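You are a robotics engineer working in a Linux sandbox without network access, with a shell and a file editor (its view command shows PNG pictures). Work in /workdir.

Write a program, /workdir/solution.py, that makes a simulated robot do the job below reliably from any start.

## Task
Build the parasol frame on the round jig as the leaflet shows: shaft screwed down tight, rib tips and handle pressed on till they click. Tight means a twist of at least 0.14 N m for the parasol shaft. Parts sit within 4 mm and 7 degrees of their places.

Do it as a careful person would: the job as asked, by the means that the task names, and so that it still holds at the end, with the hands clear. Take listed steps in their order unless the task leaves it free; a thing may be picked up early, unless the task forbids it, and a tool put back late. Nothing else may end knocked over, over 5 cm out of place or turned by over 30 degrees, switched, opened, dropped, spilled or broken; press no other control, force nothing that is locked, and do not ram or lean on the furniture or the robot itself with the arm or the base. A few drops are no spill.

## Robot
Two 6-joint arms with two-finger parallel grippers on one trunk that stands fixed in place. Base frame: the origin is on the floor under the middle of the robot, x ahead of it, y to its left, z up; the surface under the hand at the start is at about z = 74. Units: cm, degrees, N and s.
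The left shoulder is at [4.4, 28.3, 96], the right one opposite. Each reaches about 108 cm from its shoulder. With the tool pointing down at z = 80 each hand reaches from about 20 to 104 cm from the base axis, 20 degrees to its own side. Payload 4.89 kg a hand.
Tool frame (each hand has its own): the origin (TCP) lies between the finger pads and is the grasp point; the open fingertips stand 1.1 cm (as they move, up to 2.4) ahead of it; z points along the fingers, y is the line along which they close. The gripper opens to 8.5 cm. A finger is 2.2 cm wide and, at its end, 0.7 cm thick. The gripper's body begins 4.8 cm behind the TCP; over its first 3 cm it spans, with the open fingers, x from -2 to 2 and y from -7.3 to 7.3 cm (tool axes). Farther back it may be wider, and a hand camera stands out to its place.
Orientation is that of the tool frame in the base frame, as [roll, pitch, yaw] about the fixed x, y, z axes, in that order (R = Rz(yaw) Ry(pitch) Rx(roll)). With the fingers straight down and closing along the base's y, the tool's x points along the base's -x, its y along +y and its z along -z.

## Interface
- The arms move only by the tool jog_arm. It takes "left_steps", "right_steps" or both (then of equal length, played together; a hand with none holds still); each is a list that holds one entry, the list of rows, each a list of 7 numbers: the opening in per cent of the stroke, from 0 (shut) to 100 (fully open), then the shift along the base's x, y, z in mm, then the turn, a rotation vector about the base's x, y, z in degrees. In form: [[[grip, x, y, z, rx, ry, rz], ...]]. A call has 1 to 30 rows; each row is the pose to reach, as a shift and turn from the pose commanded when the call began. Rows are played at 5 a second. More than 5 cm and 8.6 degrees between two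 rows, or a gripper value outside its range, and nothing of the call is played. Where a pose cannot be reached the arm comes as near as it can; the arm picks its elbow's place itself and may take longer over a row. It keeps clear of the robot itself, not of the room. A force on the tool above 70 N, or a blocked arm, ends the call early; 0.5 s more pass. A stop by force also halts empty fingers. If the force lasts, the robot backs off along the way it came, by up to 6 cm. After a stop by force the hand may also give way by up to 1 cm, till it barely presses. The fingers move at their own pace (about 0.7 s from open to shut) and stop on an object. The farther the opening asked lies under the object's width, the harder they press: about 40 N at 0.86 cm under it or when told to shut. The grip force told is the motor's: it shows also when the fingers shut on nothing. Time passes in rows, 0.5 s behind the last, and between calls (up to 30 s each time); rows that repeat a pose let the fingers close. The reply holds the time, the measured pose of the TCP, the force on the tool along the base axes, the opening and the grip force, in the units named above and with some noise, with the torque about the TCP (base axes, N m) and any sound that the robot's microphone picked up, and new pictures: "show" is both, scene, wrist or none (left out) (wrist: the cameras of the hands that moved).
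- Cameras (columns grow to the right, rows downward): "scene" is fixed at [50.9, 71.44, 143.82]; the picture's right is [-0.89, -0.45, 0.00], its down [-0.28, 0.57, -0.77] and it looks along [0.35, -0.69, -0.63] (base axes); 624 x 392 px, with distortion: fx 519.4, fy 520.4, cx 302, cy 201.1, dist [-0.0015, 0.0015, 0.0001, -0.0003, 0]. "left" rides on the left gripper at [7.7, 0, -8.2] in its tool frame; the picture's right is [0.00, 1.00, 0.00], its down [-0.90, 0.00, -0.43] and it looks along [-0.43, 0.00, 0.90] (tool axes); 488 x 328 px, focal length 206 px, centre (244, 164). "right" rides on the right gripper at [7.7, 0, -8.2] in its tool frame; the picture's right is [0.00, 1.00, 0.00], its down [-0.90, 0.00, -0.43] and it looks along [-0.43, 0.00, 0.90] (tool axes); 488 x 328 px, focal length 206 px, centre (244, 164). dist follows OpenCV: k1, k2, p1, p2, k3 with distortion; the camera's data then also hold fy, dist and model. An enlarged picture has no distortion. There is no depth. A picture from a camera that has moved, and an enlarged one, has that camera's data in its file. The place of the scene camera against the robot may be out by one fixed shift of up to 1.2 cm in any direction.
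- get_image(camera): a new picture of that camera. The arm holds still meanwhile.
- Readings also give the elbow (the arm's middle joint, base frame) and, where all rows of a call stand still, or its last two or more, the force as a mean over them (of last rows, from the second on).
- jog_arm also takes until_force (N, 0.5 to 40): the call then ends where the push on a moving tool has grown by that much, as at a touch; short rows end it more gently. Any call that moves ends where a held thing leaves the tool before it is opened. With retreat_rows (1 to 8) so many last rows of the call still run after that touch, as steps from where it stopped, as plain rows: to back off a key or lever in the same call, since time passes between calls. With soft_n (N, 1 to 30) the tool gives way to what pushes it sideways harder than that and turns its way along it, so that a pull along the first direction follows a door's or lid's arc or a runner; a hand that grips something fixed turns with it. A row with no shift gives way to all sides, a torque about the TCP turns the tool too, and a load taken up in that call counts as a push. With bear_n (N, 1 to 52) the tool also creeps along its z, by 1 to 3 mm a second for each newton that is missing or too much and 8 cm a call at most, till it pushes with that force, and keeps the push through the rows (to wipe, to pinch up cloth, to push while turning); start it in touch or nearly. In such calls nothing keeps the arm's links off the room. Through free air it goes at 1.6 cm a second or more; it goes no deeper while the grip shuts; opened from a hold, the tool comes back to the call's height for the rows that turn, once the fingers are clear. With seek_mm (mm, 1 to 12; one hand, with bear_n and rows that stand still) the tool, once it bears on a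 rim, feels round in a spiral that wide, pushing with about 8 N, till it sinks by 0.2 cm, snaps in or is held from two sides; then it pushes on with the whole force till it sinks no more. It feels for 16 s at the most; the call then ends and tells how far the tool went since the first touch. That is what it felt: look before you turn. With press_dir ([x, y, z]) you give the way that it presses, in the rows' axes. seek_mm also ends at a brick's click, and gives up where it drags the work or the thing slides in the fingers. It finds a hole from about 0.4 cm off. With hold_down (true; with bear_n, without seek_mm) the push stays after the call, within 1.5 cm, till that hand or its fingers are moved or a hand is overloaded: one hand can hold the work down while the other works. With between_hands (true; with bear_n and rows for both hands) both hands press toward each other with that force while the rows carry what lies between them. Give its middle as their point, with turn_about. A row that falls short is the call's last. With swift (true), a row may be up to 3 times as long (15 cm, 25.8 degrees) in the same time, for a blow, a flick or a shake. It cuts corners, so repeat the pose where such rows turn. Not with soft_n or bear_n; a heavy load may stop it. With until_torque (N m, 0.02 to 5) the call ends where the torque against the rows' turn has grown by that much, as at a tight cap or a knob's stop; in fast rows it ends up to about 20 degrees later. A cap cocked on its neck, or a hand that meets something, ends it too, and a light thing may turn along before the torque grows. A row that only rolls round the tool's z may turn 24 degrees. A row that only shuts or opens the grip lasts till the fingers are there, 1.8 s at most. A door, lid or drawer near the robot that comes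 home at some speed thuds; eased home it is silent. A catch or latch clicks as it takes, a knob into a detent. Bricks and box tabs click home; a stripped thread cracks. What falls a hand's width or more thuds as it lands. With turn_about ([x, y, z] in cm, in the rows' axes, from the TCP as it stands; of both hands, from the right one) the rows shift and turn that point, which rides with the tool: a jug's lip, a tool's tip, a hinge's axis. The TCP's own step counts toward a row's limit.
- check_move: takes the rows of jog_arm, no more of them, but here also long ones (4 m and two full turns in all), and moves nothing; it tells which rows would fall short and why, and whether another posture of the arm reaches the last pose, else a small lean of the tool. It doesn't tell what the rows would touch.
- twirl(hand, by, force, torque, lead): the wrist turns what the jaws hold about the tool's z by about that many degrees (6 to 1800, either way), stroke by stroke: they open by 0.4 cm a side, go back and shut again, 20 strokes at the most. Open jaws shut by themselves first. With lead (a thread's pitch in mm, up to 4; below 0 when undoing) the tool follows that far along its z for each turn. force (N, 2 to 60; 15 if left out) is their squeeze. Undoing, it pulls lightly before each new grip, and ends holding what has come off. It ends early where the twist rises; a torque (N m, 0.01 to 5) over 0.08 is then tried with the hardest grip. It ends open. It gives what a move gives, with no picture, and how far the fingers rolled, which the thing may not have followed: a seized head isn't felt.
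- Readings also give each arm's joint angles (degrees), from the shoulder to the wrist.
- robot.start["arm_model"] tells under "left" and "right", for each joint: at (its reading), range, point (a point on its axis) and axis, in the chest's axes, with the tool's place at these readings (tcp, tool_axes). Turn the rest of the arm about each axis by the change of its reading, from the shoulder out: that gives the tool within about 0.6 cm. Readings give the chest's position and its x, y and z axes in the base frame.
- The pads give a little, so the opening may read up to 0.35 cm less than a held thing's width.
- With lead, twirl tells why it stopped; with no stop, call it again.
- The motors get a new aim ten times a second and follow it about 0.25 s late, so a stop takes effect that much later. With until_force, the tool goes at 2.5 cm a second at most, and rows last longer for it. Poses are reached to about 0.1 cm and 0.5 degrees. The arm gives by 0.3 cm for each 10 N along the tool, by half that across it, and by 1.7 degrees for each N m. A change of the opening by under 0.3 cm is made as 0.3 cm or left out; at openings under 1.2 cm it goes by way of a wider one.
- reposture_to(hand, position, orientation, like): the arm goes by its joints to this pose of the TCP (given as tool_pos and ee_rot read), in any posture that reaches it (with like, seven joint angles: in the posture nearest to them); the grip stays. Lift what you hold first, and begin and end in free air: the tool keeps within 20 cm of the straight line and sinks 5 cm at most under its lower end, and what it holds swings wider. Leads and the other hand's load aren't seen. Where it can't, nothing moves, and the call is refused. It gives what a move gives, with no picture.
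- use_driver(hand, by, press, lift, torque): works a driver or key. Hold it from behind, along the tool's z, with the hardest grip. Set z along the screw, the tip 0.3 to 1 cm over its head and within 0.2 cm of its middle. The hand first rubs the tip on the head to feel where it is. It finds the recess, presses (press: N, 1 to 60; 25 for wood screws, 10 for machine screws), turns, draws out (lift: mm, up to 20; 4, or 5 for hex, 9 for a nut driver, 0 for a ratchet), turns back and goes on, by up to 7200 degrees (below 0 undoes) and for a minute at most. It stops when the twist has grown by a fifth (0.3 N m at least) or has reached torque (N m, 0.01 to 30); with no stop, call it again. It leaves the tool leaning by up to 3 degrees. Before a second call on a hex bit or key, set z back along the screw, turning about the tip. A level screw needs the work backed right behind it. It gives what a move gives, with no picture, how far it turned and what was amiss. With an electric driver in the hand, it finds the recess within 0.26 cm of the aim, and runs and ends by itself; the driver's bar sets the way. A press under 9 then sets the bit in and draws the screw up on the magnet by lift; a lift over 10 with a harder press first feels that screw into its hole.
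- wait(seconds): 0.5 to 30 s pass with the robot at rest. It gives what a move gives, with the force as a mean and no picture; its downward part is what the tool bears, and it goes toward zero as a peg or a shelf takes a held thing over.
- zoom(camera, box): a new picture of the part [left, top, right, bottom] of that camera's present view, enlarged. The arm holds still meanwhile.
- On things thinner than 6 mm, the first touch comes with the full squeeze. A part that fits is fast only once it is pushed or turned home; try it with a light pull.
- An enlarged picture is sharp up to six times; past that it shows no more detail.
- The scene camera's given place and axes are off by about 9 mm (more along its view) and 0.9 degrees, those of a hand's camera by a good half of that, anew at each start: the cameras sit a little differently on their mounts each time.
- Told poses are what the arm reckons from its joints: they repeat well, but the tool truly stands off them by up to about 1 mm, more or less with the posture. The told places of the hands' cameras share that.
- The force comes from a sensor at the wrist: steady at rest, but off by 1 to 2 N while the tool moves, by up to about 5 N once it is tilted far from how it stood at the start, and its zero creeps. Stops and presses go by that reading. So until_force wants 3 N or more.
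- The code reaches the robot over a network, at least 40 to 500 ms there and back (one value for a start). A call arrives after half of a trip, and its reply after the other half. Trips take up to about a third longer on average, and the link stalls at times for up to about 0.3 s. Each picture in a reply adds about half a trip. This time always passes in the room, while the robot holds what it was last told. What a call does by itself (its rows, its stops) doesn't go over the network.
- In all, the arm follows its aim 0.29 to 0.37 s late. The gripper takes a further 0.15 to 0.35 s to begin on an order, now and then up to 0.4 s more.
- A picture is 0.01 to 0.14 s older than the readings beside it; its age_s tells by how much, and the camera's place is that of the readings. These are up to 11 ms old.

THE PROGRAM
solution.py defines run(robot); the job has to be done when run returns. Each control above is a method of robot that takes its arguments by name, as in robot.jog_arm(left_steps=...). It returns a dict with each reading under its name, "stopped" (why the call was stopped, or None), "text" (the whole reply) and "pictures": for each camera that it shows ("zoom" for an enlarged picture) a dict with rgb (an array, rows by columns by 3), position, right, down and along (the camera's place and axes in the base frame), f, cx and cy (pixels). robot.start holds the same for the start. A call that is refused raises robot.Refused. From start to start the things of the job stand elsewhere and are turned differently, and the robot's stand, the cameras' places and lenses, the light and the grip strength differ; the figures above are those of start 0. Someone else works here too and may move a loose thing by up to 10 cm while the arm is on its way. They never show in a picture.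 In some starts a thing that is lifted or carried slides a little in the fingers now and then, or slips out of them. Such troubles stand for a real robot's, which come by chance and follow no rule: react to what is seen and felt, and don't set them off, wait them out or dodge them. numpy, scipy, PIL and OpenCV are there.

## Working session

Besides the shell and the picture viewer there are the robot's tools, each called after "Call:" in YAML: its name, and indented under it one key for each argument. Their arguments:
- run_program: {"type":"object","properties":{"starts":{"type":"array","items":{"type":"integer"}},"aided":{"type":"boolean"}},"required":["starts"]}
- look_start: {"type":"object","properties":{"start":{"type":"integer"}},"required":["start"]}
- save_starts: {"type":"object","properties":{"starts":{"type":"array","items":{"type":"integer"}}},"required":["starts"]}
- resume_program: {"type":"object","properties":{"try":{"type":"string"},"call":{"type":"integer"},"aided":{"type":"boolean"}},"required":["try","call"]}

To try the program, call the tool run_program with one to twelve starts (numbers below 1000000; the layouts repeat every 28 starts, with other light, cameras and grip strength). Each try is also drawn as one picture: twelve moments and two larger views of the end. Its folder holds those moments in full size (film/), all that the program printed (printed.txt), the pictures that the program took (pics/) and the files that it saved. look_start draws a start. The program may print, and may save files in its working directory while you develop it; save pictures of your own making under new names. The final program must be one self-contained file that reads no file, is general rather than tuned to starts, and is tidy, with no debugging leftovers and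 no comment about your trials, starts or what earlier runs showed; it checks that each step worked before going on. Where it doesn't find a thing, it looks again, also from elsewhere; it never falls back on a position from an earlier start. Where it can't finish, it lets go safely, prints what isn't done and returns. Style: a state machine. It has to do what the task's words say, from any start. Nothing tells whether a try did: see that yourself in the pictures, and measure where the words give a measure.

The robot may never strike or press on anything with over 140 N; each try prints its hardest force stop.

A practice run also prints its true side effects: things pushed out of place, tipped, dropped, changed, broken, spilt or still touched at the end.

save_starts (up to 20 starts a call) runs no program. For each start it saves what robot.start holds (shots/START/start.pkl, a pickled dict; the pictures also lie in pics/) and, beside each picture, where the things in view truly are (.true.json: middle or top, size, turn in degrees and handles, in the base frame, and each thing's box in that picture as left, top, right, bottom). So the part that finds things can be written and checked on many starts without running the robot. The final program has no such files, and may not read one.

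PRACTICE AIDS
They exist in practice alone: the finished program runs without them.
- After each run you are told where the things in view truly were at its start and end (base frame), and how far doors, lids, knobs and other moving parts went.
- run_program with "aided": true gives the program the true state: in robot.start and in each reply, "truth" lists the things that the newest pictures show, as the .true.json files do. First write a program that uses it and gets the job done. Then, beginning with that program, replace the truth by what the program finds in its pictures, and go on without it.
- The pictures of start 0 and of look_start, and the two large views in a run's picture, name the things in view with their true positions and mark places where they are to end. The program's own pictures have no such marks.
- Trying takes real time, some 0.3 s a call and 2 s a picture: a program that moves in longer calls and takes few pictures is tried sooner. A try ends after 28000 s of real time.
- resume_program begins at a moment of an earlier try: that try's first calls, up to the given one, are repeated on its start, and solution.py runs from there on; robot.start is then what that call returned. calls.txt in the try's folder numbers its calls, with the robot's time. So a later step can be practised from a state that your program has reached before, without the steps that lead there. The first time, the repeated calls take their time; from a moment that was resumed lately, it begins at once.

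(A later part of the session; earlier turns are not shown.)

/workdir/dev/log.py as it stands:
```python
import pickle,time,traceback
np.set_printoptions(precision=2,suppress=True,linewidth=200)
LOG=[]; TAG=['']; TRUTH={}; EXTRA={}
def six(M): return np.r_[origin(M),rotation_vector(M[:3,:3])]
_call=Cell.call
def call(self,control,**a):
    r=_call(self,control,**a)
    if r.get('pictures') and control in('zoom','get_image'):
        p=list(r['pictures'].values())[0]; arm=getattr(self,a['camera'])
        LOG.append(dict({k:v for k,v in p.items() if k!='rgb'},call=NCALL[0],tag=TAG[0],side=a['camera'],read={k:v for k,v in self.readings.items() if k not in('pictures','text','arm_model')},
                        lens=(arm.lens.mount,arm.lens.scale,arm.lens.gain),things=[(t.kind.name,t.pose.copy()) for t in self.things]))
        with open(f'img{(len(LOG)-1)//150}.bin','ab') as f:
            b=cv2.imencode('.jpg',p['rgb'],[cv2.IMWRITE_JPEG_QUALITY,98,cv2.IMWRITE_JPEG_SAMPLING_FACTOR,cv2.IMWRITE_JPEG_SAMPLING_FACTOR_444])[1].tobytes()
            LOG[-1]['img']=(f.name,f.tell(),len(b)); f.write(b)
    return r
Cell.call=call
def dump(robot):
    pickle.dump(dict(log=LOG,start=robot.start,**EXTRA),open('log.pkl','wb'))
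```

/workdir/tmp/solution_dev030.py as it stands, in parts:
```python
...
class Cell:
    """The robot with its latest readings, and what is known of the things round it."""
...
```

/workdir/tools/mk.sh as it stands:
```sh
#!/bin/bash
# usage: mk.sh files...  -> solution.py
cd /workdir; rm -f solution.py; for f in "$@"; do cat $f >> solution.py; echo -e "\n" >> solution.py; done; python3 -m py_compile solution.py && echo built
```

```bash
cd /workdir; cat src/g_motion.py
```

```text
# ---------------------------------------------------------------- moving the arms

TOUCH = 4.0
TRAVEL_MARGIN = 2.2
ARM_MARGIN = 3.0
PASSING_MARGIN = 0.8
VIEW_LEANS = np.array([6, 20, 33, 46, 58, 70, 82])
VIEW_DIRECTIONS = (turn(Z, np.arange(0, 360, 15)) @ turn(Y, 180 - VIEW_LEANS)[:, None]).reshape(-1, 4, 4)
VIEW_ROLLS = turn(Z, np.arange(0, 360, 30))
ATTITUDES = (VIEW_DIRECTIONS[:, None] @ VIEW_ROLLS).reshape(-1, 4, 4)


class Roadmap:
    """Finds an arm's way to a goal posture, `margin` clear of all things. Between postures the joints turn evenly."""

    def __init__(self, arm, goal, margin):
        self.arm, self.margin, self.solids, self.random = arm, margin, arm.cell.obstacles(arm), arm.cell.random
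        self.ends = np.array([arm.joints, goal])

    def scatter(self, pose, spread, count):
        """Random poses round a pose."""
        turns = Rotation.from_rotvec(self.random.normal(0, 2.5 * spread, (count, 3)), True).as_matrix()
        return frame(self.random.normal(origin(pose), spread, (count, 3)), turns @ pose[:3, :3])

    def detours(self):
        """Postures above, behind, beside and between the ends."""
        sign, home, random = self.arm.sign, self.arm.home, self.random
        poses = [home]
        for end in forward(sign, self.ends)[0]:
            homeward = unit((origin(home) - origin(end)) * [1, 1, 0])
            poses += [frame(up * Z + back * homeward) @ end
                      for up in (0, 2.5, 5, 9, 15, 24) for back in (0, 5, 12, 24) if up or back]
            poses += [end @ shift(z=-5), end @ shift(z=-12), *self.scatter(shift(z=6) @ end, 4.7, 30)]
        between = forward(sign, np.linspace(*self.ends, 100))[0]
        postures = inverse(sign, np.vstack([poses, frame(random.normal([0, 0, 5], [8, 8, 5], (100, 3))) @ between]))
        postures = postures[np.isfinite(postures[:, 0])]
        a, b = random.choice(postures, (2, 100))
        return np.vstack([postures, a + (b - a) * (0.7 * random.random((100, 1)) + 0.3 * random.random(a.shape))])

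    def hazard(self, joints):
        """How bad it would be to lose a held part in each posture: the higher it is, the farther it may bounce."""
        arm = self.arm
        if arm.load is None:
            return np.zeros(joints.shape[:-1])
        (front, _, level), (_, left, _) = arm.cell.table
        x, y, z = np.moveaxis(apply(forward(arm.sign, joints)[0] @ arm.hold, arm.load.kind.middle), -1, 0)
        height, inland = np.maximum(z - level, 0), np.maximum(np.minimum(x - front, left - y), -2)
        return height / 8 + 12 * np.exp(-inland / (1 + 0.4 * height))

    def toll(self, first, last):
        return 12 + swing(first, last) * (1 + self.hazard(np.linspace(first, last, 12)).mean(0))

    def needed(self, room, gone):
        """The room that is asked for at distances from an end that has so much; near a cramped end, less will do."""
        return np.clip(room - 0.15 + self.margin * gone / 30, np.minimum(room - 0.15 + gone / 8, 0.15), self.margin)

    def snag(self, first, last):
        """The posture between two others that lacks the most room, if any does. A narrow way is gone over twice."""
        for step in (1.3, 0.4):
            path = np.linspace(first, last, int(swing(first, last) / step) + 5)
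            room, gone = self.arm.room(path, self.solids), swing(first, path)
            lack = np.minimum(self.needed(room[0], gone), self.needed(room[-1], gone[::-1])) - room
            if lack.max() > 0:
                return path[lack.argmax()]
            if room.min() > 0.5:
                break
        return None

    def search(self):
        """The postures of a cheap free way, or None. Only the stretches of the cheapest way so far are checked."""
        if self.arm.room(self.ends, self.solids)[1] < -0.3:
            return None
        detours = self.detours()
        nodes = np.vstack([self.ends, detours[self.arm.room(detours, self.solids) > self.margin]])
        lengths, hazards = swing(nodes[:, None], nodes), self.hazard(nodes)
        costs = 12 + lengths * (1 + (hazards[:, None] + hazards) / 2)
        checked = np.zeros(costs.shape, bool)
        while checked.sum() < 400:
            before, way = dijkstra(costs, indices=0, return_predecessors=True)[1], [1]
            if before[1] < 0:
                break
            while way[0] != 0:
                way.insert(0, before[way[0]])
            unchecked = [edge for edge in zip(way, way[1:]) if not checked[edge]]
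            if not unchecked:
                return nodes[way]
            for i, j in unchecked:
                checked[i, j] = True
                if (snag := self.snag(nodes[i], nodes[j])) is None:
                    costs[i, j] = self.toll(nodes[i], nodes[j])
                else:
                    away = swing(nodes, snag)
                    passing = np.sqrt(np.abs(away[:, None] + away - lengths) * lengths / 2)
                    costs *= 1 + 0.12 * np.exp(-passing / 6) * ~checked
                    costs[i, j] = 0
        return None

    def ease(self, way):
        """Shifts the corners of a way, a little at a time, to where it costs less and a long load has room to spare."""
        sign = self.arm.sign
        self.margin += self.arm.load.kind.radius / 10
        for spread, i in itertools.product(np.geomspace(3, 0.8, 8), range(1, len(way) - 1)):
            trials = np.vstack([way[i], inverse(sign, self.scatter(forward(sign, way[i])[0], spread, 40))])
            tolls = self.toll(way[i - 1], trials) + self.toll(trials, way[i + 1])
            for trial in trials[np.argsort(tolls)[:(tolls < tolls[0]).sum():3]]:
                if (self.arm.room(trial[None], self.solids)[0] > self.margin
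                        and self.snag(way[i - 1], trial) is None and self.snag(trial, way[i + 1]) is None):
                    way[i] = trial
                    break
        return way


class Arm:
    """One arm with its gripper; `load` is the thing it holds and `hold` that thing's pose in the tool frame.

    While the other arm works it waits at `home`, or at the pose `offer` if it holds its load out to be taken.
    """

    def __init__(self, cell, side):
        self.cell, self.side, self.sign = cell, side, 1 if side == "right" else -1
        self.opening = min(self.width, STROKE)
        self.load = self.hold = self.station = self.offer = None
        self.home = shift(42, -30 * self.sign, 106) @ DOWN
        self.lens = Lens()
        self.first_view = View(cell.readings["pictures"][side], self.lens, self.solids)
        self.camera = inv(self.pose) @ self.first_view.told

    def reading(self, name):
        return np.array(self.cell.readings[f"{self.side}_{name}"], float)

    @property
    def pose(self):
        return frame(self.reading("tool_pos"), Rotation.from_euler("xyz", self.reading("ee_rot"), True).as_matrix())

    @property
    def joints(self):
        return np.delete(self.reading("joint angles"), 2)

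    @property
    def width(self):
        return float(self.reading("gripper_width"))

    @property
    def force(self):
        return self.reading("wrist_force")

    @property
    def gripping(self):
        return self.width > self.opening + 0.1 and self.reading("grip_force") > 5

    @property
    def other(self):
        return self.cell.left if self is self.cell.right else self.cell.right

    @property
    def solids(self):
        links = forward(self.sign, self.joints)[1]
        return moved(self.pose, hand_solids(self.width)) + [capsule(*link) for link in links]

    @property
    def waiting(self):
        return self.home if self.offer is None else self.offer

    @property
    def margin(self):
        return ARM_MARGIN if self.offer is None else PASSING_MARGIN

    @property
    def parked(self):
        """The room that the arm takes up while it waits."""
        links = forward(self.sign, inverse(self.sign, self.waiting))[1]
        hand = hand_solids(STROKE if self.offer is None else self.width)
        return grown(moved(self.waiting, hand) + [capsule(*link) for link in links], self.margin)

    def clearance(self, joints, solids, width, cargo=None):
        """Smallest distance of arm, hand and cargo (balls in the tool frame) from the solids, for each posture."""
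        pose, links = forward(self.sign, joints)
        hand = hand_balls(round(width, 1))
        hand = hand if cargo is None else np.vstack([hand, cargo])
        centres = [apply(pose, hand[:, :3])] + [np.linspace(a, b, 7, axis=-2) for a, b, _ in links]
        radii = np.concatenate([hand[:, 3]] + [np.full(7, radius + 1) for *_, radius in links])
        return gaps(solids, np.concatenate(centres, -2), radii).min(-1)

    def room(self, joints, solids):
        if self.load is None:
            return self.clearance(joints, solids, self.opening)
        cargo = np.vstack([carried(self.load.kind, self.hold), throat(self.station.width)])
        return self.clearance(joints, solids, self.width, cargo)

    def jog(self, poses, start=None, **options):
        """Plays poses as rows; returns why the call stopped early, or None."""
        offsets, turns = difference(np.asarray(poses), self.pose if start is None else start)
        rows = np.column_stack([np.full(len(offsets), 100 * self.opening / STROKE), 10 * offsets, turns])
        return self.cell.call("jog_arm", **{f"{self.side}_steps": [rows.tolist()]}, **options)["stopped"]

    def grip(self, opening):
        self.opening = float(np.clip(opening, 0, STROKE))
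        self.jog([self.pose] * 3)

    def line(self, target, step=1.5, rest=2, **options):
        """Goes straight to a pose at `step` cm a row, and stays there for `rest` rows."""
        start = self.pose
        offset, rotation = difference(target, start)
        count = int(np.clip(np.ceil(max(norm(offset) / step, norm(rotation) / 6)), 1, 30 - rest))
        shares = np.minimum(np.arange(1, count + rest + 1) / count, 1)
        return self.jog([about(origin(start), twist(share * np.r_[offset, rotation])) @ start for share in shares],
                        **options)

    def settle(self, target):
        """Takes out what is left of the distance to a pose in free air."""
        for _ in range(3):
            offset, rotation = difference(target, self.pose)
            if norm(offset) < 0.08 and norm(rotation) < 0.5:
                return
            self.line(target)

    def play(self, poses):
        """Goes through any number of poses, a row for each, and comes to rest at the last.

        A held part may have slid in the fingers, so the arm feels for a touch and draws the part back from it.
        """
        poses = np.array([self.pose, *poses, poses[-1], poses[-1]])
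        guard = {"until_force": 2 * TOUCH} if self.load else {}
        for first in range(1, len(poses), 30):
            rows = poses[first:first + 30]
            stopped = self.jog(rows, poses[first - 1], **guard)
            if stopped or not within(self.pose, rows[-1], 2, 8):
                if self.load and self.gripping:
                    offsets, turns = difference(poses, self.pose)
                    reached = (norm(offsets, axis=1) + norm(turns, axis=1) / 2).argmin()
                    self.line(poses[max(reached - 1, 0)], step=0.5)
                raise Trouble(f"the {self.side} arm stopped on its way: {stopped or 'it fell short'}")

    def sweep(self, goal):
        """Turns the joints evenly to a posture, easing in and out."""
        path = np.linspace(self.joints, goal, 120)
        poses = forward(self.sign, path)[0]
        offsets, turns = difference(poses[1:], poses[:-1])
        effort = np.maximum.reduce([norm(offsets, axis=1) / 4.2, norm(turns, axis=1) / 7.5,
                                    np.abs(np.diff(path, axis=0)).max(1) / 9 + 1e-6])
        effort = np.r_[0, np.cumsum(effort)]
        speeds = np.r_[0.4, np.ones(int(np.ceil(effort[-1]))), 0.6, 0.25]
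        shares = np.interp(np.cumsum(speeds) / speeds.sum() * effort[-1], effort, np.linspace(0, 1, 120))
        self.play(forward(self.sign, path[0] + np.outer(shares, goal - path[0]))[0])

    def route(self, goal):
        """Postures that lead to a goal posture, with as much room round them as can be had; None if there are none."""
        for share in (1, 0.5, 0.25):
            roadmap = Roadmap(self, goal, TRAVEL_MARGIN * share)
            if ways := [way for _ in range(6 if self.load else 1) if (way := roadmap.search()) is not None]:
                way = min(ways, key=lambda way: roadmap.toll(way[:-1], way[1:]).sum())
                return (roadmap.ease(way) if self.load else way)[1:]
        return None

    def follow(self, way):
        for posture in way:
            if np.abs(posture - self.joints).max() > 0.5:
                self.sweep(posture)

    def way_to(self, target):
        goal = inverse(self.sign, target)
        return self.route(goal) if np.isfinite(goal[0]) else None

    def travel(self, target):
        if (way := self.way_to(target)) is None:
            self.cell.mishaps.append(target)
            raise Trouble(f"the {self.side} arm has no free way to {origin(target).round()}")
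        self.follow(way)

    def park(self):
        """Goes to the waiting pose; if the other arm is in the way, that goes first."""
        if not within(self.pose, self.waiting, 0.5, 2):
            if self.way_to(self.waiting) is None:
                self.other.travel(self.other.waiting)
            self.travel(self.waiting)

    def box_round(self, points):
        """The part of the hand camera's present view that shows some points."""
        first = self.first_view
        size = np.array(first.raw.shape[1::-1])
        pixels = np.clip(first.pixels(apply(first.told @ inv(self.pose @ self.camera), points)), 0, size)
        half = size / 2 * np.clip(((np.ptp(pixels, axis=0) * 1.2 + 24) / size).max(), 1 / 6, 1)
        middle = np.clip((pixels.min(0) + pixels.max(0)) / 2, half, size - half)
        return np.rint([*(middle - half), *(middle + half)]).astype(int).tolist()

    def picture(self, points=None):
        """A new view from where the hand is, enlarged to show just the points if any are given."""
        if points is None:
            picture = self.cell.call("get_image", camera=self.side)["pictures"][self.side]
        else:
            picture = self.cell.call("zoom", camera=self.side, box=self.box_round(points))["pictures"]["zoom"]
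        return View(picture, self.lens, self.solids + self.other.solids)

    def face(self, target, distances, wish, aim=(-14, 0, 0), reserved=()):
        """Brings the camera to where it faces a point; `wish` gives the cost of camera poses [place, roll].

        The camera is turned by `aim` from there, so that the point shows clear of the fingers.
        The arm ends well away from the `reserved` solids.
        """
        places = np.concatenate([frame(target) @ VIEW_DIRECTIONS @ shift(z=-distance) for distance in distances])
        cameras = places[:, None] @ VIEW_ROLLS @ twist(np.r_[0.0, 0, 0, aim])
        tools = cameras @ inv(self.camera)
        joints = inverse(self.sign, tools)
        costs = wish(cameras) + strain(joints) / 3 + np.nan_to_num(swing(self.joints, joints)) / 90
        order = np.argsort(costs, axis=None)[:min(np.isfinite(costs).sum(), 2400)]
        solids, failures = self.cell.obstacles(self) + grown(reserved, ARM_MARGIN / 2), 0
        for batch in np.array_split(order, 40):
            clear = batch[self.room(joints.reshape(-1, 6)[batch], solids) > TRAVEL_MARGIN] if len(batch) else []
            if len(clear) and failures < 3:
                way = self.route(joints.reshape(-1, 6)[clear[0]])
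                if way is not None:
                    return self.follow(way)
                failures += 1
        raise Trouble(f"the {self.side} camera finds no place to look from")

    def watch(self, points, solids, avoid, reserved=()):
        """An enlarged view of points from a new place: few are hidden by the solids, none seen along `avoid`."""
        def wish(cameras):
            rays = origin(cameras[:, :1]) - points.mean(0)
            covered = hidden(solids, origin(cameras[:, :1]), points + 0.3 * unit(rays)).mean(1, keepdims=True)
            return (7 * covered + 2.5 * ((unit(rays) @ np.transpose(avoid)) ** 2).sum(-1) + norm(rays, axis=-1) / 25
                    + 1.2 * (norm(origin(cameras) - origin(self.pose @ self.camera), axis=-1) < 11))

        self.face(points.mean(0), (22, 29, 38, 50), wish, reserved=reserved)
        return self.picture(points)


class Cell:
    """The robot with its latest readings, and what is known of the things round it."""

    def __init__(self, robot):
        self.robot, self.readings = robot, dict(robot.start)
        self.left, self.right = self.arms = Arm(self, "left"), Arm(self, "right")
        self.table, self.furniture, self.things = None, [], []
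        self.clicks, self.mishaps = 0, []
        self.random = np.random.default_rng(0)

    def call(self, control, **arguments):
        reply = getattr(self.robot, control)(**arguments)
        self.readings.update(reply)
        self.clicks += any(sound in str(reply.get("heard")) for sound in ("snap", "click"))
        for arm in self.arms:
            if arm.load:
                arm.load.pose = arm.pose @ arm.hold
        return reply

    @property
    def holder(self):
        return next((arm for arm in self.arms if arm.load and arm.offer is None), None)

    def scenery(self, *without):
        return self.furniture + [solid for thing in self.things if thing not in without for solid in thing.solids]

    def obstacles(self, arm, *without):
        return self.scenery(arm.load, *without) + grown(arm.other.solids, arm.other.margin)
```

```bash
cd /workdir; tools/e <<'E'
sub('k_', '''        self.cell = Cell(robot)
''','''        self.cell = Cell(robot)
        self.troubles = (Trouble, ValueError, robot.Refused)
''','''            except (Trouble, self.cell.robot.Refused) as trouble:
                print(f''','''            except self.troubles as trouble:
                print(f''','''            except (Trouble, self.cell.robot.Refused) as trouble:
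                print(trouble)''','''            except self.troubles as trouble:
                print(trouble)''')
E
cp -r src bak/src_15; tools/mk.sh src/*.py dev/log.py dev/j1.py
```

```text
built
```

Call:
run_program:
  starts: [128,129,130,131,132,133,134,135,136,137,138,139]

```text
start 128: the program ran to its end; ended at 1568 s after 603 calls; force stops 0; side effects: none; picture: runs/040_start128/film.png
truly, at the start (base frame, cm): red crown middle [80.4, -13.1, 76.8], turned 23.0 degrees; parasol rib middle [74.9, 34.1, 78.2], turned 25.0 degrees; parasol rib middle [76.2, 31.3, 78.2], turned 25.0 degrees; parasol rib middle [77.5, 28.5, 78.2], turned 25.0 degrees; parasol rib middle [78.8, 25.6, 78.2], turned 25.0 degrees; parasol rib middle [80.1, 22.8, 78.2], turned 25.0 degrees; parasol rib middle [81.4, 20.0, 78.2], turned 25.0 degrees; keeper disc middle [109.4, -27.3, 74.4], turned -60.0 degrees; red runner middle [78.2, -19.5, 75.6], turned -108.0 degrees; red rib tip middle [76.9, -27.0, 75.2], turned -89.0 degrees; red rib tip middle [77.0, -30.1, 75.2], turned -89.0 degrees; red rib tip middle [77.0, -33.2, 75.2], turned -89.0 degrees; red rib tip middle [77.1, -36.3, 75.2], turned -89.0 degrees; red rib tip middle [77.1, -39.4, 75.2], turned -89.0 degrees; red rib tip middle [77.1, -42.5, 75.2], turned -89.0 degrees; parasol shaft middle [97.8, -25.7, 81.9], turned -53.0 degrees
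truly, at the end (base frame, cm): red crown middle [82.2, 1.0, 78.4], turned 150.0 degrees; parasol rib middle [82.2, 10.8, 80.7], turned 90.0 degrees; parasol rib middle [82.2, -8.9, 80.7], turned -90.0 degrees; parasol rib middle [73.7, 5.9, 80.7], turned 150.0 degrees; parasol rib middle [90.7, 6.0, 80.7], turned 30.0 degrees; parasol rib middle [90.8, -4.0, 80.7], turned -30.0 degrees; parasol rib middle [73.6, -4.0, 80.7], turned -150.0 degrees; keeper disc middle [101.9, -11.2, 74.7], turned -118.0 degrees; red runner middle [78.2, -19.5, 75.6], turned -108.0 degrees; red rib tip middle [76.9, -27.0, 75.2], turned -89.0 degrees; red rib tip middle [77.0, -30.1, 75.2], turned -89.0 degrees; red rib tip middle [77.0, -33.2, 75.2], turned -89.0 degrees; red rib tip middle [77.1, -36.3, 75.2], turned -89.0 degrees; red rib tip middle [77.1, -39.4, 75.2], turned -89.0 degrees; red rib tip middle [77.1, -42.5, 75.2], turned -89.0 degrees; parasol shaft middle [97.6, -43.1, 81.5], turned -75.0 degrees
INSERT: the right arm stopped on its way: stopped in row 7 (right hand): the held thing left the tool; the commanded pose is now the measured one
PLAN: a keeper disc is not in sight
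PLAN: a keeper disc is not in sight
PLAN: a keeper disc is not in sight
PLAN: a keeper disc is not in sight
PLAN: a keeper disc is not in sight
PLAN: a keeper disc is not in sight
PLAN: a keeper disc is not in sight
Not done: keeper disc, shaft, runner, handle, rib tip, rib tip, rib tip, rib tip, rib tip, rib tip, tightening the shaft
t 1567.6 calls 603 cpu 304 MB 496

start 129: the program ran to its end; ended at 2937 s after 994 calls; force stops 0; side effects: none; picture: runs/040_start129/film.png
truly, at the start (base frame, cm): red crown middle [81.1, -21.9, 76.8], turned -124.0 degrees; parasol rib middle [93.3, 34.0, 78.2], turned -36.0 degrees; parasol rib middle [91.4, 31.5, 78.2], turned -36.0 degrees; parasol rib middle [89.6, 29.0, 78.2], turned -36.0 degrees; parasol rib middle [87.8, 26.5, 78.2], turned -36.0 degrees; parasol rib middle [86.0, 23.9, 78.2], turned -36.0 degrees; parasol rib middle [84.1, 21.4, 78.2], turned -36.0 degrees; keeper disc middle [69.0, -12.8, 74.4], turned -14.0 degrees; red runner middle [80.4, -30.1, 75.6], turned 153.0 degrees; red rib tip middle [71.1, -29.7, 75.2], turned -78.0 degrees; red rib tip middle [71.8, -32.7, 75.2], turned -78.0 degrees; red rib tip middle [72.5, -35.8, 75.2], turned -78.0 degrees; red rib tip middle [73.1, -38.8, 75.2], turned -78.0 degrees; red rib tip middle [73.8, -41.8, 75.2], turned -78.0 degrees; red rib tip middle [74.4, -44.9, 75.2], turned -78.0 degrees; parasol shaft middle [89.4, -43.4, 81.9], turned -87.0 degrees
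truly, at the end (base frame, cm): red crown middle [82.2, -4.0, 78.4], turned 90.0 degrees; parasol rib middle [82.2, 5.8, 80.7], turned 91.0 degrees; parasol rib middle [82.2, -13.8, 80.7], turned -90.0 degrees; parasol rib middle [73.7, -8.9, 80.7], turned -150.0 degrees; parasol rib middle [90.7, -8.9, 80.7], turned -30.0 degrees; parasol rib middle [90.7, 0.9, 80.7], turned 30.0 degrees; parasol rib middle [73.7, 0.8, 80.7], turned 150.0 degrees; keeper disc middle [82.2, -4.0, 79.5], turned -153.0 degrees; red runner middle [82.3, -4.0, 85.5], turned -169.0 degrees; red rib tip middle [66.1, 5.2, 82.7], turned 60.0 degrees; red rib tip middle [66.2, -13.2, 82.7], turned 120.0 degrees; red rib tip middle [82.2, -22.6, 82.8], turned -180.0 degrees; red rib tip middle [82.1, 14.5, 82.8], turned -5.0 degrees; red rib tip middle [98.3, 5.3, 82.8], turned -66.0 degrees; red rib tip middle [98.3, -13.3, 82.8], turned -114.0 degrees; parasol shaft middle [82.2, -4.0, 87.4], turned 84.0 degrees
The parasol frame is built.
t 2936.3 calls 994 cpu 227 MB 274

start 130: the program ran to its end; ended at 2293 s after 839 calls; force stops 0; side effects: none; picture: runs/040_start130/film.png
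truly, at the start (base frame, cm): red crown middle [84.2, -51.0, 76.8], turned 115.0 degrees; parasol rib middle [96.2, 31.3, 78.2], turned -33.0 degrees; parasol rib middle [94.6, 28.7, 78.2], turned -33.0 degrees; parasol rib middle [92.9, 26.1, 78.2], turned -33.0 degrees; parasol rib middle [91.2, 23.4, 78.2], turned -33.0 degrees; parasol rib middle [89.5, 20.8, 78.2], turned -33.0 degrees; parasol rib middle [87.9, 18.2, 78.2], turned -33.0 degrees; keeper disc middle [72.2, -17.4, 74.4], turned 63.0 degrees; red runner middle [87.7, -13.5, 75.6], turned -163.0 degrees; red rib tip middle [72.7, -26.5, 75.2], turned -61.0 degrees; red rib tip middle [74.2, -29.2, 75.2], turned -61.0 degrees; red rib tip middle [75.7, -31.9, 75.2], turned -61.0 degrees; red rib tip middle [77.2, -34.6, 75.2], turned -61.0 degrees; red rib tip middle [78.8, -37.3, 75.2], turned -61.0 degrees; red rib tip middle [80.3, -40.0, 75.2], turned -61.0 degrees; parasol shaft middle [90.5, -36.5, 81.9], turned -104.0 degrees
truly, at the end (base frame, cm): red crown middle [87.2, 1.0, 78.4], turned -150.0 degrees; parasol rib middle [95.7, -3.9, 80.7], turned -30.0 degrees; parasol rib middle [95.7, 5.9, 80.7], turned 30.0 degrees; parasol rib middle [78.7, -3.9, 80.7], turned -150.0 degrees; parasol rib middle [87.2, -8.8, 80.7], turned -90.0 degrees; parasol rib middle [78.8, 5.9, 80.7], turned 150.0 degrees; parasol rib middle [87.2, 10.8, 80.7], turned 90.0 degrees; keeper disc middle [87.2, 0.9, 79.5], turned 108.0 degrees; red runner middle [87.3, 0.9, 85.5], turned 173.0 degrees; red rib tip middle [71.2, -8.3, 82.7], turned 120.0 degrees; red rib tip middle [87.1, 19.5, 82.7], turned -1.0 degrees; red rib tip middle [87.2, -17.6, 82.8], turned -174.0 degrees; red rib tip middle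 [103.3, 10.3, 82.8], turned -80.0 degrees; red rib tip middle [103.3, -8.3, 82.8], turned -99.0 degrees; red rib tip middle [71.2, 10.2, 82.7], turned 54.0 degrees; parasol shaft middle [87.2, 1.0, 87.4], turned -104.0 degrees
The parasol frame is built.
t 2293.3 calls 839 cpu 154 MB 275

start 131: the program ran to its end; ended at 2576 s after 832 calls; force stops 0; side effects: none; picture: runs/040_start131/film.png
truly, at the start (base frame, cm): red crown middle [73.6, -33.7, 76.8], turned 129.0 degrees; parasol rib middle [78.3, 22.0, 78.2], turned -8.0 degrees; parasol rib middle [77.9, 18.9, 78.2], turned -8.0 degrees; parasol rib middle [77.5, 15.8, 78.2], turned -8.0 degrees; parasol rib middle [77.1, 12.8, 78.2], turned -8.0 degrees; parasol rib middle [76.7, 9.7, 78.2], turned -8.0 degrees; parasol rib middle [76.3, 6.6, 78.2], turned -8.0 degrees; keeper disc middle [84.9, -44.3, 74.4], turned -134.0 degrees; red runner middle [78.0, -26.5, 75.6], turned 146.0 degrees; red rib tip middle [71.5, -43.2, 75.2], turned -79.0 degrees; red rib tip middle [72.1, -46.3, 75.2], turned -79.0 degrees; red rib tip middle [72.7, -49.3, 75.2], turned -79.0 degrees; red rib tip middle [73.3, -52.4, 75.2], turned -79.0 degrees; red rib tip middle [73.9, -55.4, 75.2], turned -79.0 degrees; red rib tip middle [74.5, -58.5, 75.2], turned -79.0 degrees; parasol shaft middle [96.5, -55.3, 81.9], turned -105.0 degrees
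truly, at the end (base frame, cm): red crown middle [87.2, -14.0, 78.4], turned -90.0 degrees; parasol rib middle [95.7, -9.1, 80.7], turned 30.0 degrees; parasol rib middle [87.2, -4.2, 80.7], turned 91.0 degrees; parasol rib middle [95.7, -18.9, 80.7], turned -30.0 degrees; parasol rib middle [87.2, -23.8, 80.7], turned -90.0 degrees; parasol rib middle [78.7, -9.1, 80.7], turned 150.0 degrees; parasol rib middle [78.8, -18.9, 80.7], turned -150.0 degrees; keeper disc middle [87.2, -14.0, 79.5], turned 61.0 degrees; red runner middle [87.3, -14.0, 85.5], turned 164.0 degrees; red rib tip middle [103.3, -4.7, 82.8], turned -80.0 degrees; red rib tip middle [87.2, -32.6, 82.8], turned 180.0 degrees; red rib tip middle [103.3, -23.3, 82.8], turned -114.0 degrees; red rib tip middle [87.1, 4.5, 82.8], turned -5.0 degrees; red rib tip middle [71.2, -23.3, 82.7], turned 120.0 degrees; red rib tip middle [71.2, -4.8, 82.7], turned 60.0 degrees; parasol shaft middle [87.2, -14.0, 87.4], turned -26.0 degrees
The parasol frame is built.
t 2575.4 calls 832 cpu 157 MB 271

start 132: the program ran to its end; ended at 2823 s after 1077 calls; force stops 0; side effects: none; picture: runs/040_start132/film.png
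truly, at the start (base frame, cm): red crown middle [78.5, -54.1, 76.8], turned -30.0 degrees; parasol rib middle [71.3, 33.8, 78.2], turned 12.0 degrees; parasol rib middle [72.0, 30.8, 78.2], turned 12.0 degrees; parasol rib middle [72.6, 27.8, 78.2], turned 12.0 degrees; parasol rib middle [73.2, 24.7, 78.2], turned 12.0 degrees; parasol rib middle [73.8, 21.7, 78.2], turned 12.0 degrees; parasol rib middle [74.5, 18.7, 78.2], turned 12.0 degrees; keeper disc middle [88.8, -19.8, 74.4], turned -101.0 degrees; red runner middle [75.8, -38.6, 75.6], turned -80.0 degrees; red rib tip middle [67.7, -28.9, 75.2], turned -83.0 degrees; red rib tip middle [68.1, -31.9, 75.2], turned -83.0 degrees; red rib tip middle [68.5, -35.0, 75.2], turned -83.0 degrees; red rib tip middle [68.9, -38.1, 75.2], turned -83.0 degrees; red rib tip middle [69.3, -41.2, 75.2], turned -83.0 degrees; red rib tip middle [69.7, -44.2, 75.2], turned -83.0 degrees; parasol shaft middle [90.1, -45.5, 81.9], turned -110.0 degrees
truly, at the end (base frame, cm): red crown middle [82.2, -4.0, 78.4], turned 150.0 degrees; parasol rib middle [82.2, 5.8, 80.7], turned 89.0 degrees; parasol rib middle [75.2, -8.5, 79.8], turned -159.0 degrees; parasol rib middle [82.2, -13.9, 80.7], turned -90.0 degrees; parasol rib middle [90.7, 0.9, 80.7], turned 30.0 degrees; parasol rib middle [90.7, -8.9, 80.7], turned -30.0 degrees; parasol rib middle [73.7, 0.9, 80.7], turned 150.0 degrees; keeper disc middle [82.2, -3.9, 79.5], turned 91.0 degrees; red runner middle [82.2, -4.1, 85.5], turned -146.0 degrees; red rib tip middle [64.6, -13.8, 74.5], turned 118.0 degrees; red rib tip middle [98.3, 5.2, 82.8], turned -66.0 degrees; red rib tip middle [98.3, -13.2, 82.8], turned -114.0 degrees; red rib tip middle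 [82.3, -22.6, 82.8], turned -179.0 degrees; red rib tip middle [82.1, 14.5, 82.7], turned -5.0 degrees; red rib tip middle [69.8, -44.3, 75.2], turned -82.0 degrees; parasol shaft middle [82.2, -4.0, 87.4], turned -11.0 degrees
INSERT: the right arm stopped on its way: stopped in row 8 (right hand): the held thing left the tool; the commanded pose is now the measured one
INSERT: the rib tip does not go in
PRESS: the rib tip has not clicked
PRESS: the rib tip has not clicked
PRESS: the rib tip has not clicked
PRESS: the rib tip has not clicked
PRESS: the rib tip has not clicked
INSERT: the rib tip does not go in
PRESS: the rib tip has not clicked
Not done: rib tip, rib tip
t 2823.2 calls 1077 cpu 245 MB 325

start 133: the program ran to its end; ended at 2577 s after 999 calls; force stops 0; side effects: none; picture: runs/040_start133/film.png
truly, at the start (base frame, cm): red crown middle [88.9, -26.8, 76.8], turned -22.0 degrees; parasol rib middle [76.7, 27.5, 78.2], turned -3.0 degrees; parasol rib middle [76.6, 24.4, 78.2], turned -3.0 degrees; parasol rib middle [76.4, 21.3, 78.2], turned -3.0 degrees; parasol rib middle [76.2, 18.2, 78.2], turned -3.0 degrees; parasol rib middle [76.0, 15.1, 78.2], turned -3.0 degrees; parasol rib middle [75.8, 12.0, 78.2], turned -3.0 degrees; keeper disc middle [68.9, -21.8, 74.4], turned 111.0 degrees; red runner middle [67.7, -12.2, 75.6], turned 31.0 degrees; red rib tip middle [65.7, -33.5, 75.2], turned -82.0 degrees; red rib tip middle [66.1, -36.6, 75.2], turned -82.0 degrees; red rib tip middle [66.6, -39.7, 75.2], turned -82.0 degrees; red rib tip middle [67.0, -42.7, 75.2], turned -82.0 degrees; red rib tip middle [67.5, -45.8, 75.2], turned -82.0 degrees; red rib tip middle [67.9, -48.9, 75.2], turned -82.0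 degrees; parasol shaft middle [96.8, -46.8, 81.9], turned -53.0 degrees
truly, at the end (base frame, cm): red crown middle [82.2, -9.0, 78.4], turned -150.0 degrees; parasol rib middle [73.8, -13.9, 80.7], turned -150.0 degrees; parasol rib middle [82.2, 0.8, 80.7], turned 90.0 degrees; parasol rib middle [90.7, -4.1, 80.7], turned 30.0 degrees; parasol rib middle [90.7, -13.9, 80.7], turned -30.0 degrees; parasol rib middle [82.2, -18.8, 80.7], turned -90.0 degrees; parasol rib middle [73.8, -4.1, 80.7], turned 150.0 degrees; keeper disc middle [82.2, -9.0, 79.5], turned 136.0 degrees; red runner middle [82.2, -9.1, 85.5], turned 157.0 degrees; red rib tip middle [66.2, -18.4, 82.7], turned 120.0 degrees; red rib tip middle [82.3, -27.6, 82.8], turned -180.0 degrees; red rib tip middle [98.2, 0.4, 82.8], turned -64.0 degrees; red rib tip middle [98.3, -18.3, 82.8], turned -115.0 degrees; red rib tip middle [82.1, 9.5, 82.7], turned 1.0 degrees; red rib tip middle [66.2, 0.3, 82.7], turned 60.0 degrees; parasol shaft middle [82.2, -9.0, 87.4], turned 43.0 degrees
The parasol frame is built.
t 2576.5 calls 999 cpu 209 MB 273

start 134: the program ran to its end; ended at 2248 s after 822 calls; force stops 0; side effects: none; picture: runs/040_start134/film.png
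truly, at the start (base frame, cm): red crown middle [103.6, -32.9, 76.8], turned 88.0 degrees; parasol rib middle [78.9, 28.1, 78.2], turned 18.0 degrees; parasol rib middle [79.9, 25.1, 78.2], turned 18.0 degrees; parasol rib middle [80.9, 22.2, 78.2], turned 18.0 degrees; parasol rib middle [81.8, 19.2, 78.2], turned 18.0 degrees; parasol rib middle [82.8, 16.3, 78.2], turned 18.0 degrees; parasol rib middle [83.7, 13.3, 78.2], turned 18.0 degrees; keeper disc middle [72.4, -18.4, 74.4], turned 136.0 degrees; red runner middle [97.0, -43.3, 75.6], turned 140.0 degrees; red rib tip middle [70.1, -28.8, 75.2], turned -101.0 degrees; red rib tip middle [69.5, -31.8, 75.2], turned -101.0 degrees; red rib tip middle [68.9, -34.9, 75.2], turned -101.0 degrees; red rib tip middle [68.3, -37.9, 75.2], turned -101.0 degrees; red rib tip middle [67.7, -41.0, 75.2], turned -101.0 degrees; red rib tip middle [67.1, -44.0, 75.2], turned -101.0 degrees; parasol shaft middle [79.3, -42.4, 81.9], turned -88.0 degrees
truly, at the end (base frame, cm): red crown middle [82.2, -4.0, 78.4], turned 30.0 degrees; parasol rib middle [82.2, 5.8, 80.7], turned 91.0 degrees; parasol rib middle [73.8, -8.9, 80.7], turned -150.0 degrees; parasol rib middle [73.7, 0.8, 80.7], turned 151.0 degrees; parasol rib middle [82.2, -13.8, 80.7], turned -90.0 degrees; parasol rib middle [90.7, 0.9, 80.7], turned 30.0 degrees; parasol rib middle [90.7, -8.9, 80.7], turned -30.0 degrees; keeper disc middle [82.2, -4.0, 79.5], turned 59.0 degrees; red runner middle [82.3, -4.0, 85.5], turned -92.0 degrees; red rib tip middle [98.3, 5.3, 82.8], turned -48.0 degrees; red rib tip middle [66.2, -13.3, 82.7], turned 121.0 degrees; red rib tip middle [82.1, 14.5, 82.8], turned -5.0 degrees; red rib tip middle [82.2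, -22.6, 82.8], turned 180.0 degrees; red rib tip middle [98.3, -13.3, 82.8], turned -114.0 degrees; red rib tip middle [66.1, 5.1, 82.7], turned 60.0 degrees; parasol shaft middle [82.2, -4.0, 87.4], turned -75.0 degrees
The parasol frame is built.
t 2247.5 calls 822 cpu 178 MB 271

start 135: the program ran to its end; ended at 2644 s after 921 calls; force stops 0; side effects: none; picture: runs/040_start135/film.png
truly, at the start (base frame, cm): red crown middle [84.2, -54.0, 76.8], turned -86.0 degrees; parasol rib middle [85.6, 31.0, 78.2], turned -8.0 degrees; parasol rib middle [85.2, 28.0, 78.2], turned -8.0 degrees; parasol rib middle [84.8, 24.9, 78.2], turned -8.0 degrees; parasol rib middle [84.4, 21.8, 78.2], turned -8.0 degrees; parasol rib middle [83.9, 18.8, 78.2], turned -8.0 degrees; parasol rib middle [83.5, 15.7, 78.2], turned -8.0 degrees; keeper disc middle [82.1, -46.7, 74.4], turned 164.0 degrees; red runner middle [89.0, -17.6, 75.6], turned 19.0 degrees; red rib tip middle [69.9, -33.8, 75.2], turned -89.0 degrees; red rib tip middle [70.0, -36.9, 75.2], turned -89.0 degrees; red rib tip middle [70.1, -40.0, 75.2], turned -89.0 degrees; red rib tip middle [70.1, -43.1, 75.2], turned -89.0 degrees; red rib tip middle [70.2, -46.2, 75.2], turned -89.0 degrees; red rib tip middle [70.2, -49.3, 75.2], turned -89.0 degrees; parasol shaft middle [94.8, -37.9, 81.9], turned -90.0 degrees
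truly, at the end (base frame, cm): red crown middle [82.2, -4.0, 78.4], turned 30.0 degrees; parasol rib middle [82.2, -13.8, 80.7], turned -90.0 degrees; parasol rib middle [90.7, 0.9, 80.7], turned 30.0 degrees; parasol rib middle [73.8, -8.9, 80.7], turned -150.0 degrees; parasol rib middle [82.2, 5.8, 80.7], turned 90.0 degrees; parasol rib middle [90.7, -8.9, 80.7], turned -30.0 degrees; parasol rib middle [73.8, 0.9, 80.7], turned 150.0 degrees; keeper disc middle [82.3, -4.1, 79.5], turned -44.0 degrees; red runner middle [82.2, -4.0, 85.5], turned -47.0 degrees; red rib tip middle [82.2, -22.6, 82.8], turned -180.0 degrees; red rib tip middle [98.3, -13.2, 82.8], turned -114.0 degrees; red rib tip middle [98.3, 5.3, 82.8], turned -65.0 degrees; red rib tip middle [66.2, -13.3, 82.7], turned 120.0 degrees; red rib tip middle [82.2, 14.5, 82.8], turned -5.0 degrees; red rib tip middle [66.2, 5.2, 82.7], turned 60.0 degrees; parasol shaft middle [82.2, -4.0, 87.4], turned -14.0 degrees
PICK: the crown is not where it was seen
The parasol frame is built.
t 2644.3 calls 921 cpu 230 MB 329

start 136: the program ran to its end; ended at 2417 s after 882 calls; force stops 0; side effects: none; picture: runs/040_start136/film.png
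truly, at the start (base frame, cm): red crown middle [78.1, -23.5, 76.8], turned 60.0 degrees; parasol rib middle [81.0, 27.1, 78.2], turned 4.0 degrees; parasol rib middle [81.2, 24.0, 78.2], turned 4.0 degrees; parasol rib middle [81.5, 20.9, 78.2], turned 4.0 degrees; parasol rib middle [81.7, 17.8, 78.2], turned 4.0 degrees; parasol rib middle [81.9, 14.7, 78.2], turned 4.0 degrees; parasol rib middle [82.2, 11.6, 78.2], turned 4.0 degrees; keeper disc middle [92.7, -26.8, 74.4], turned -70.0 degrees; red runner middle [86.5, -18.6, 75.6], turned -166.0 degrees; red rib tip middle [72.3, -33.3, 75.2], turned -88.0 degrees; red rib tip middle [72.4, -36.4, 75.2], turned -88.0 degrees; red rib tip middle [72.5, -39.5, 75.2], turned -88.0 degrees; red rib tip middle [72.6, -42.6, 75.2], turned -88.0 degrees; red rib tip middle [72.6, -45.7, 75.2], turned -88.0 degrees; red rib tip middle [72.7, -48.8, 75.2], turned -88.0 degrees; parasol shaft middle [102.4, -41.5, 81.9], turned -124.0 degrees
truly, at the end (base frame, cm): red crown middle [87.2, -4.0, 78.4], turned 90.0 degrees; parasol rib middle [87.2, 5.8, 80.7], turned 91.0 degrees; parasol rib middle [78.7, -8.9, 80.7], turned -150.0 degrees; parasol rib middle [95.7, -8.9, 80.7], turned -30.0 degrees; parasol rib middle [95.7, 0.9, 80.7], turned 30.0 degrees; parasol rib middle [87.2, -13.8, 80.7], turned -90.0 degrees; parasol rib middle [78.7, 0.9, 80.7], turned 150.0 degrees; keeper disc middle [87.2, -4.0, 79.5], turned 170.0 degrees; red runner middle [87.3, -4.1, 85.5], turned -100.0 degrees; red rib tip middle [103.3, 5.3, 82.8], turned -54.0 degrees; red rib tip middle [87.2, 14.5, 82.8], turned -5.0 degrees; red rib tip middle [103.3, -13.3, 82.8], turned -108.0 degrees; red rib tip middle [71.2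, -13.3, 82.7], turned 120.0 degrees; red rib tip middle [87.2, -22.6, 82.8], turned -180.0 degrees; red rib tip middle [71.1, 5.2, 82.7], turned 70.0 degrees; parasol shaft middle [87.2, -4.0, 87.4], turned -59.0 degrees
The parasol frame is built.
t 2416.9 calls 882 cpu 214 MB 305

start 137: the program ran to its end; ended at 2362 s after 933 calls; force stops 0; side effects: none; picture: runs/040_start137/film.png
truly, at the start (base frame, cm): red crown middle [93.3, -27.6, 76.8], turned 59.0 degrees; parasol rib middle [84.4, 24.1, 78.2], turned 11.0 degrees; parasol rib middle [85.0, 21.0, 78.2], turned 11.0 degrees; parasol rib middle [85.6, 18.0, 78.2], turned 11.0 degrees; parasol rib middle [86.2, 15.0, 78.2], turned 11.0 degrees; parasol rib middle [86.8, 11.9, 78.2], turned 11.0 degrees; parasol rib middle [87.5, 8.9, 78.2], turned 11.0 degrees; keeper disc middle [70.4, -9.3, 74.4], turned 123.0 degrees; red runner middle [71.2, -20.8, 75.6], turned 110.0 degrees; red rib tip middle [71.7, -31.6, 75.2], turned -60.0 degrees; red rib tip middle [73.2, -34.3, 75.2], turned -60.0 degrees; red rib tip middle [74.8, -37.0, 75.2], turned -60.0 degrees; red rib tip middle [76.3, -39.6, 75.2], turned -60.0 degrees; red rib tip middle [77.9, -42.3, 75.2], turned -60.0 degrees; red rib tip middle [79.4, -45.0, 75.2], turned -60.0 degrees; parasol shaft middle [92.1, -50.8, 81.9], turned -67.0 degrees
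truly, at the end (base frame, cm): red crown middle [87.2, -9.0, 78.4], turned 150.0 degrees; parasol rib middle [78.8, -13.9, 80.7], turned -150.0 degrees; parasol rib middle [87.2, 0.8, 80.7], turned 90.0 degrees; parasol rib middle [95.8, -13.9, 80.7], turned -30.0 degrees; parasol rib middle [95.7, -4.1, 80.7], turned 30.0 degrees; parasol rib middle [78.8, -4.1, 80.7], turned 150.0 degrees; parasol rib middle [87.2, -18.8, 80.7], turned -90.0 degrees; keeper disc middle [87.2, -9.0, 79.5], turned 97.0 degrees; red runner middle [87.2, -9.0, 85.5], turned 178.0 degrees; red rib tip middle [103.3, -18.3, 82.8], turned -107.0 degrees; red rib tip middle [103.3, 0.3, 82.8], turned -40.0 degrees; red rib tip middle [87.2, -27.6, 82.8], turned -179.0 degrees; red rib tip middle [87.2, 9.5, 82.8], turned -5.0 degrees; red rib tip middle [71.2, 0.3, 82.7], turned 60.0 degrees; red rib tip middle [71.2, -18.3, 82.7], turned 120.0 degrees; parasol shaft middle [87.2, -9.0, 87.4], turned -75.0 degrees
PICK: the rib has left the fingers
The parasol frame is built.
t 2362.0 calls 933 cpu 215 MB 325

start 138: the program ran to its end; ended at 2304 s after 853 calls; force stops 0; side effects: none; picture: runs/040_start138/film.png
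truly, at the start (base frame, cm): red crown middle [82.3, -33.1, 76.8], turned 53.0 degrees; parasol rib middle [86.8, 27.5, 78.2], turned -14.0 degrees; parasol rib middle [86.0, 24.5, 78.2], turned -14.0 degrees; parasol rib middle [85.3, 21.5, 78.2], turned -14.0 degrees; parasol rib middle [84.5, 18.5, 78.2], turned -14.0 degrees; parasol rib middle [83.7, 15.5, 78.2], turned -14.0 degrees; parasol rib middle [83.0, 12.5, 78.2], turned -14.0 degrees; keeper disc middle [78.7, -17.6, 74.4], turned -177.0 degrees; red runner middle [104.1, -29.4, 75.6], turned 91.0 degrees; red rib tip middle [72.5, -32.6, 75.2], turned -85.0 degrees; red rib tip middle [72.7, -35.7, 75.2], turned -85.0 degrees; red rib tip middle [73.0, -38.8, 75.2], turned -85.0 degrees; red rib tip middle [73.2, -41.9, 75.2], turned -85.0 degrees; red rib tip middle [73.5, -45.0, 75.2], turned -85.0 degrees; red rib tip middle [73.7, -48.1, 75.2], turned -85.0 degrees; parasol shaft middle [94.8, -42.9, 81.9], turned -91.0 degrees
truly, at the end (base frame, cm): red crown middle [87.2, -4.0, 78.4], turned -90.0 degrees; parasol rib middle [78.7, 0.8, 80.7], turned 150.0 degrees; parasol rib middle [87.2, 5.8, 80.7], turned 90.0 degrees; parasol rib middle [95.7, -8.9, 80.7], turned -30.0 degrees; parasol rib middle [78.7, -8.9, 80.7], turned -150.0 degrees; parasol rib middle [95.7, 0.9, 80.7], turned 30.0 degrees; parasol rib middle [87.2, -13.8, 80.7], turned -90.0 degrees; keeper disc middle [87.2, -4.0, 79.5], turned 97.0 degrees; red runner middle [87.2, -3.9, 85.5], turned 53.0 degrees; red rib tip middle [103.3, -13.3, 82.8], turned -107.0 degrees; red rib tip middle [103.3, 5.2, 82.8], turned -73.0 degrees; red rib tip middle [87.1, -22.6, 82.8], turned 180.0 degrees; red rib tip middle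 [87.2, 14.5, 82.8], turned -5.0 degrees; red rib tip middle [71.2, -13.2, 82.7], turned 120.0 degrees; red rib tip middle [71.1, 5.2, 82.7], turned 60.0 degrees; parasol shaft middle [87.2, -4.0, 87.4], turned -86.0 degrees
PLAN: a rib tip is not in sight
The parasol frame is built.
t 2304.3 calls 853 cpu 215 MB 272

start 139: the program ran to its end; ended at 2242 s after 831 calls; force stops 0; side effects: none; picture: runs/040_start139/film.png
truly, at the start (base frame, cm): red crown middle [91.5, -35.2, 76.5], turned 145.0 degrees; parasol rib middle [87.3, 29.6, 78.2], turned -8.0 degrees; parasol rib middle [86.9, 26.5, 78.2], turned -8.0 degrees; parasol rib middle [86.5, 23.4, 78.2], turned -8.0 degrees; parasol rib middle [86.0, 20.4, 78.2], turned -8.0 degrees; parasol rib middle [85.6, 17.3, 78.2], turned -8.0 degrees; parasol rib middle [85.2, 14.2, 78.2], turned -8.0 degrees; keeper disc middle [97.8, -45.2, 74.4], turned 80.0 degrees; red runner middle [69.7, -22.9, 75.6], turned -85.0 degrees; red rib tip middle [68.5, -36.8, 75.2], turned -99.0 degrees; red rib tip middle [68.1, -39.8, 75.2], turned -99.0 degrees; red rib tip middle [67.6, -42.9, 75.2], turned -99.0 degrees; red rib tip middle [67.1, -45.9, 75.2], turned -99.0 degrees; red rib tip middle [66.6, -49.0, 75.2], turned -99.0 degrees; red rib tip middle [66.2, -52.1, 75.2], turned -99.0 degrees; parasol shaft middle [87.9, -51.1, 81.9], turned -90.0 degrees
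truly, at the end (base frame, cm): red crown middle [82.2, -14.0, 78.4], turned 30.0 degrees; parasol rib middle [73.7, -18.9, 80.7], turned -150.0 degrees; parasol rib middle [90.8, -18.9, 80.7], turned -30.0 degrees; parasol rib middle [82.2, -4.2, 80.7], turned 90.0 degrees; parasol rib middle [82.2, -23.8, 80.7], turned -90.0 degrees; parasol rib middle [90.7, -9.1, 80.7], turned 30.0 degrees; parasol rib middle [73.8, -9.1, 80.7], turned 150.0 degrees; keeper disc middle [82.2, -14.0, 79.5], turned -112.0 degrees; red runner middle [82.2, -14.0, 85.5], turned -76.0 degrees; red rib tip middle [82.2, 4.5, 82.8], turned 0.0 degrees; red rib tip middle [98.3, -23.2, 82.8], turned -120.0 degrees; red rib tip middle [66.2, -23.3, 82.7], turned 120.0 degrees; red rib tip middle [66.2, -4.7, 82.7], turned 59.0 degrees; red rib tip middle [82.2, -32.6, 82.8], turned 180.0 degrees; red rib tip middle [98.3, -4.7, 82.8], turned -47.0 degrees; parasol shaft middle [82.2, -14.0, 87.4], turned -60.0 degrees
The parasol frame is built.
t 2241.6 calls 831 cpu 168 MB 274
```

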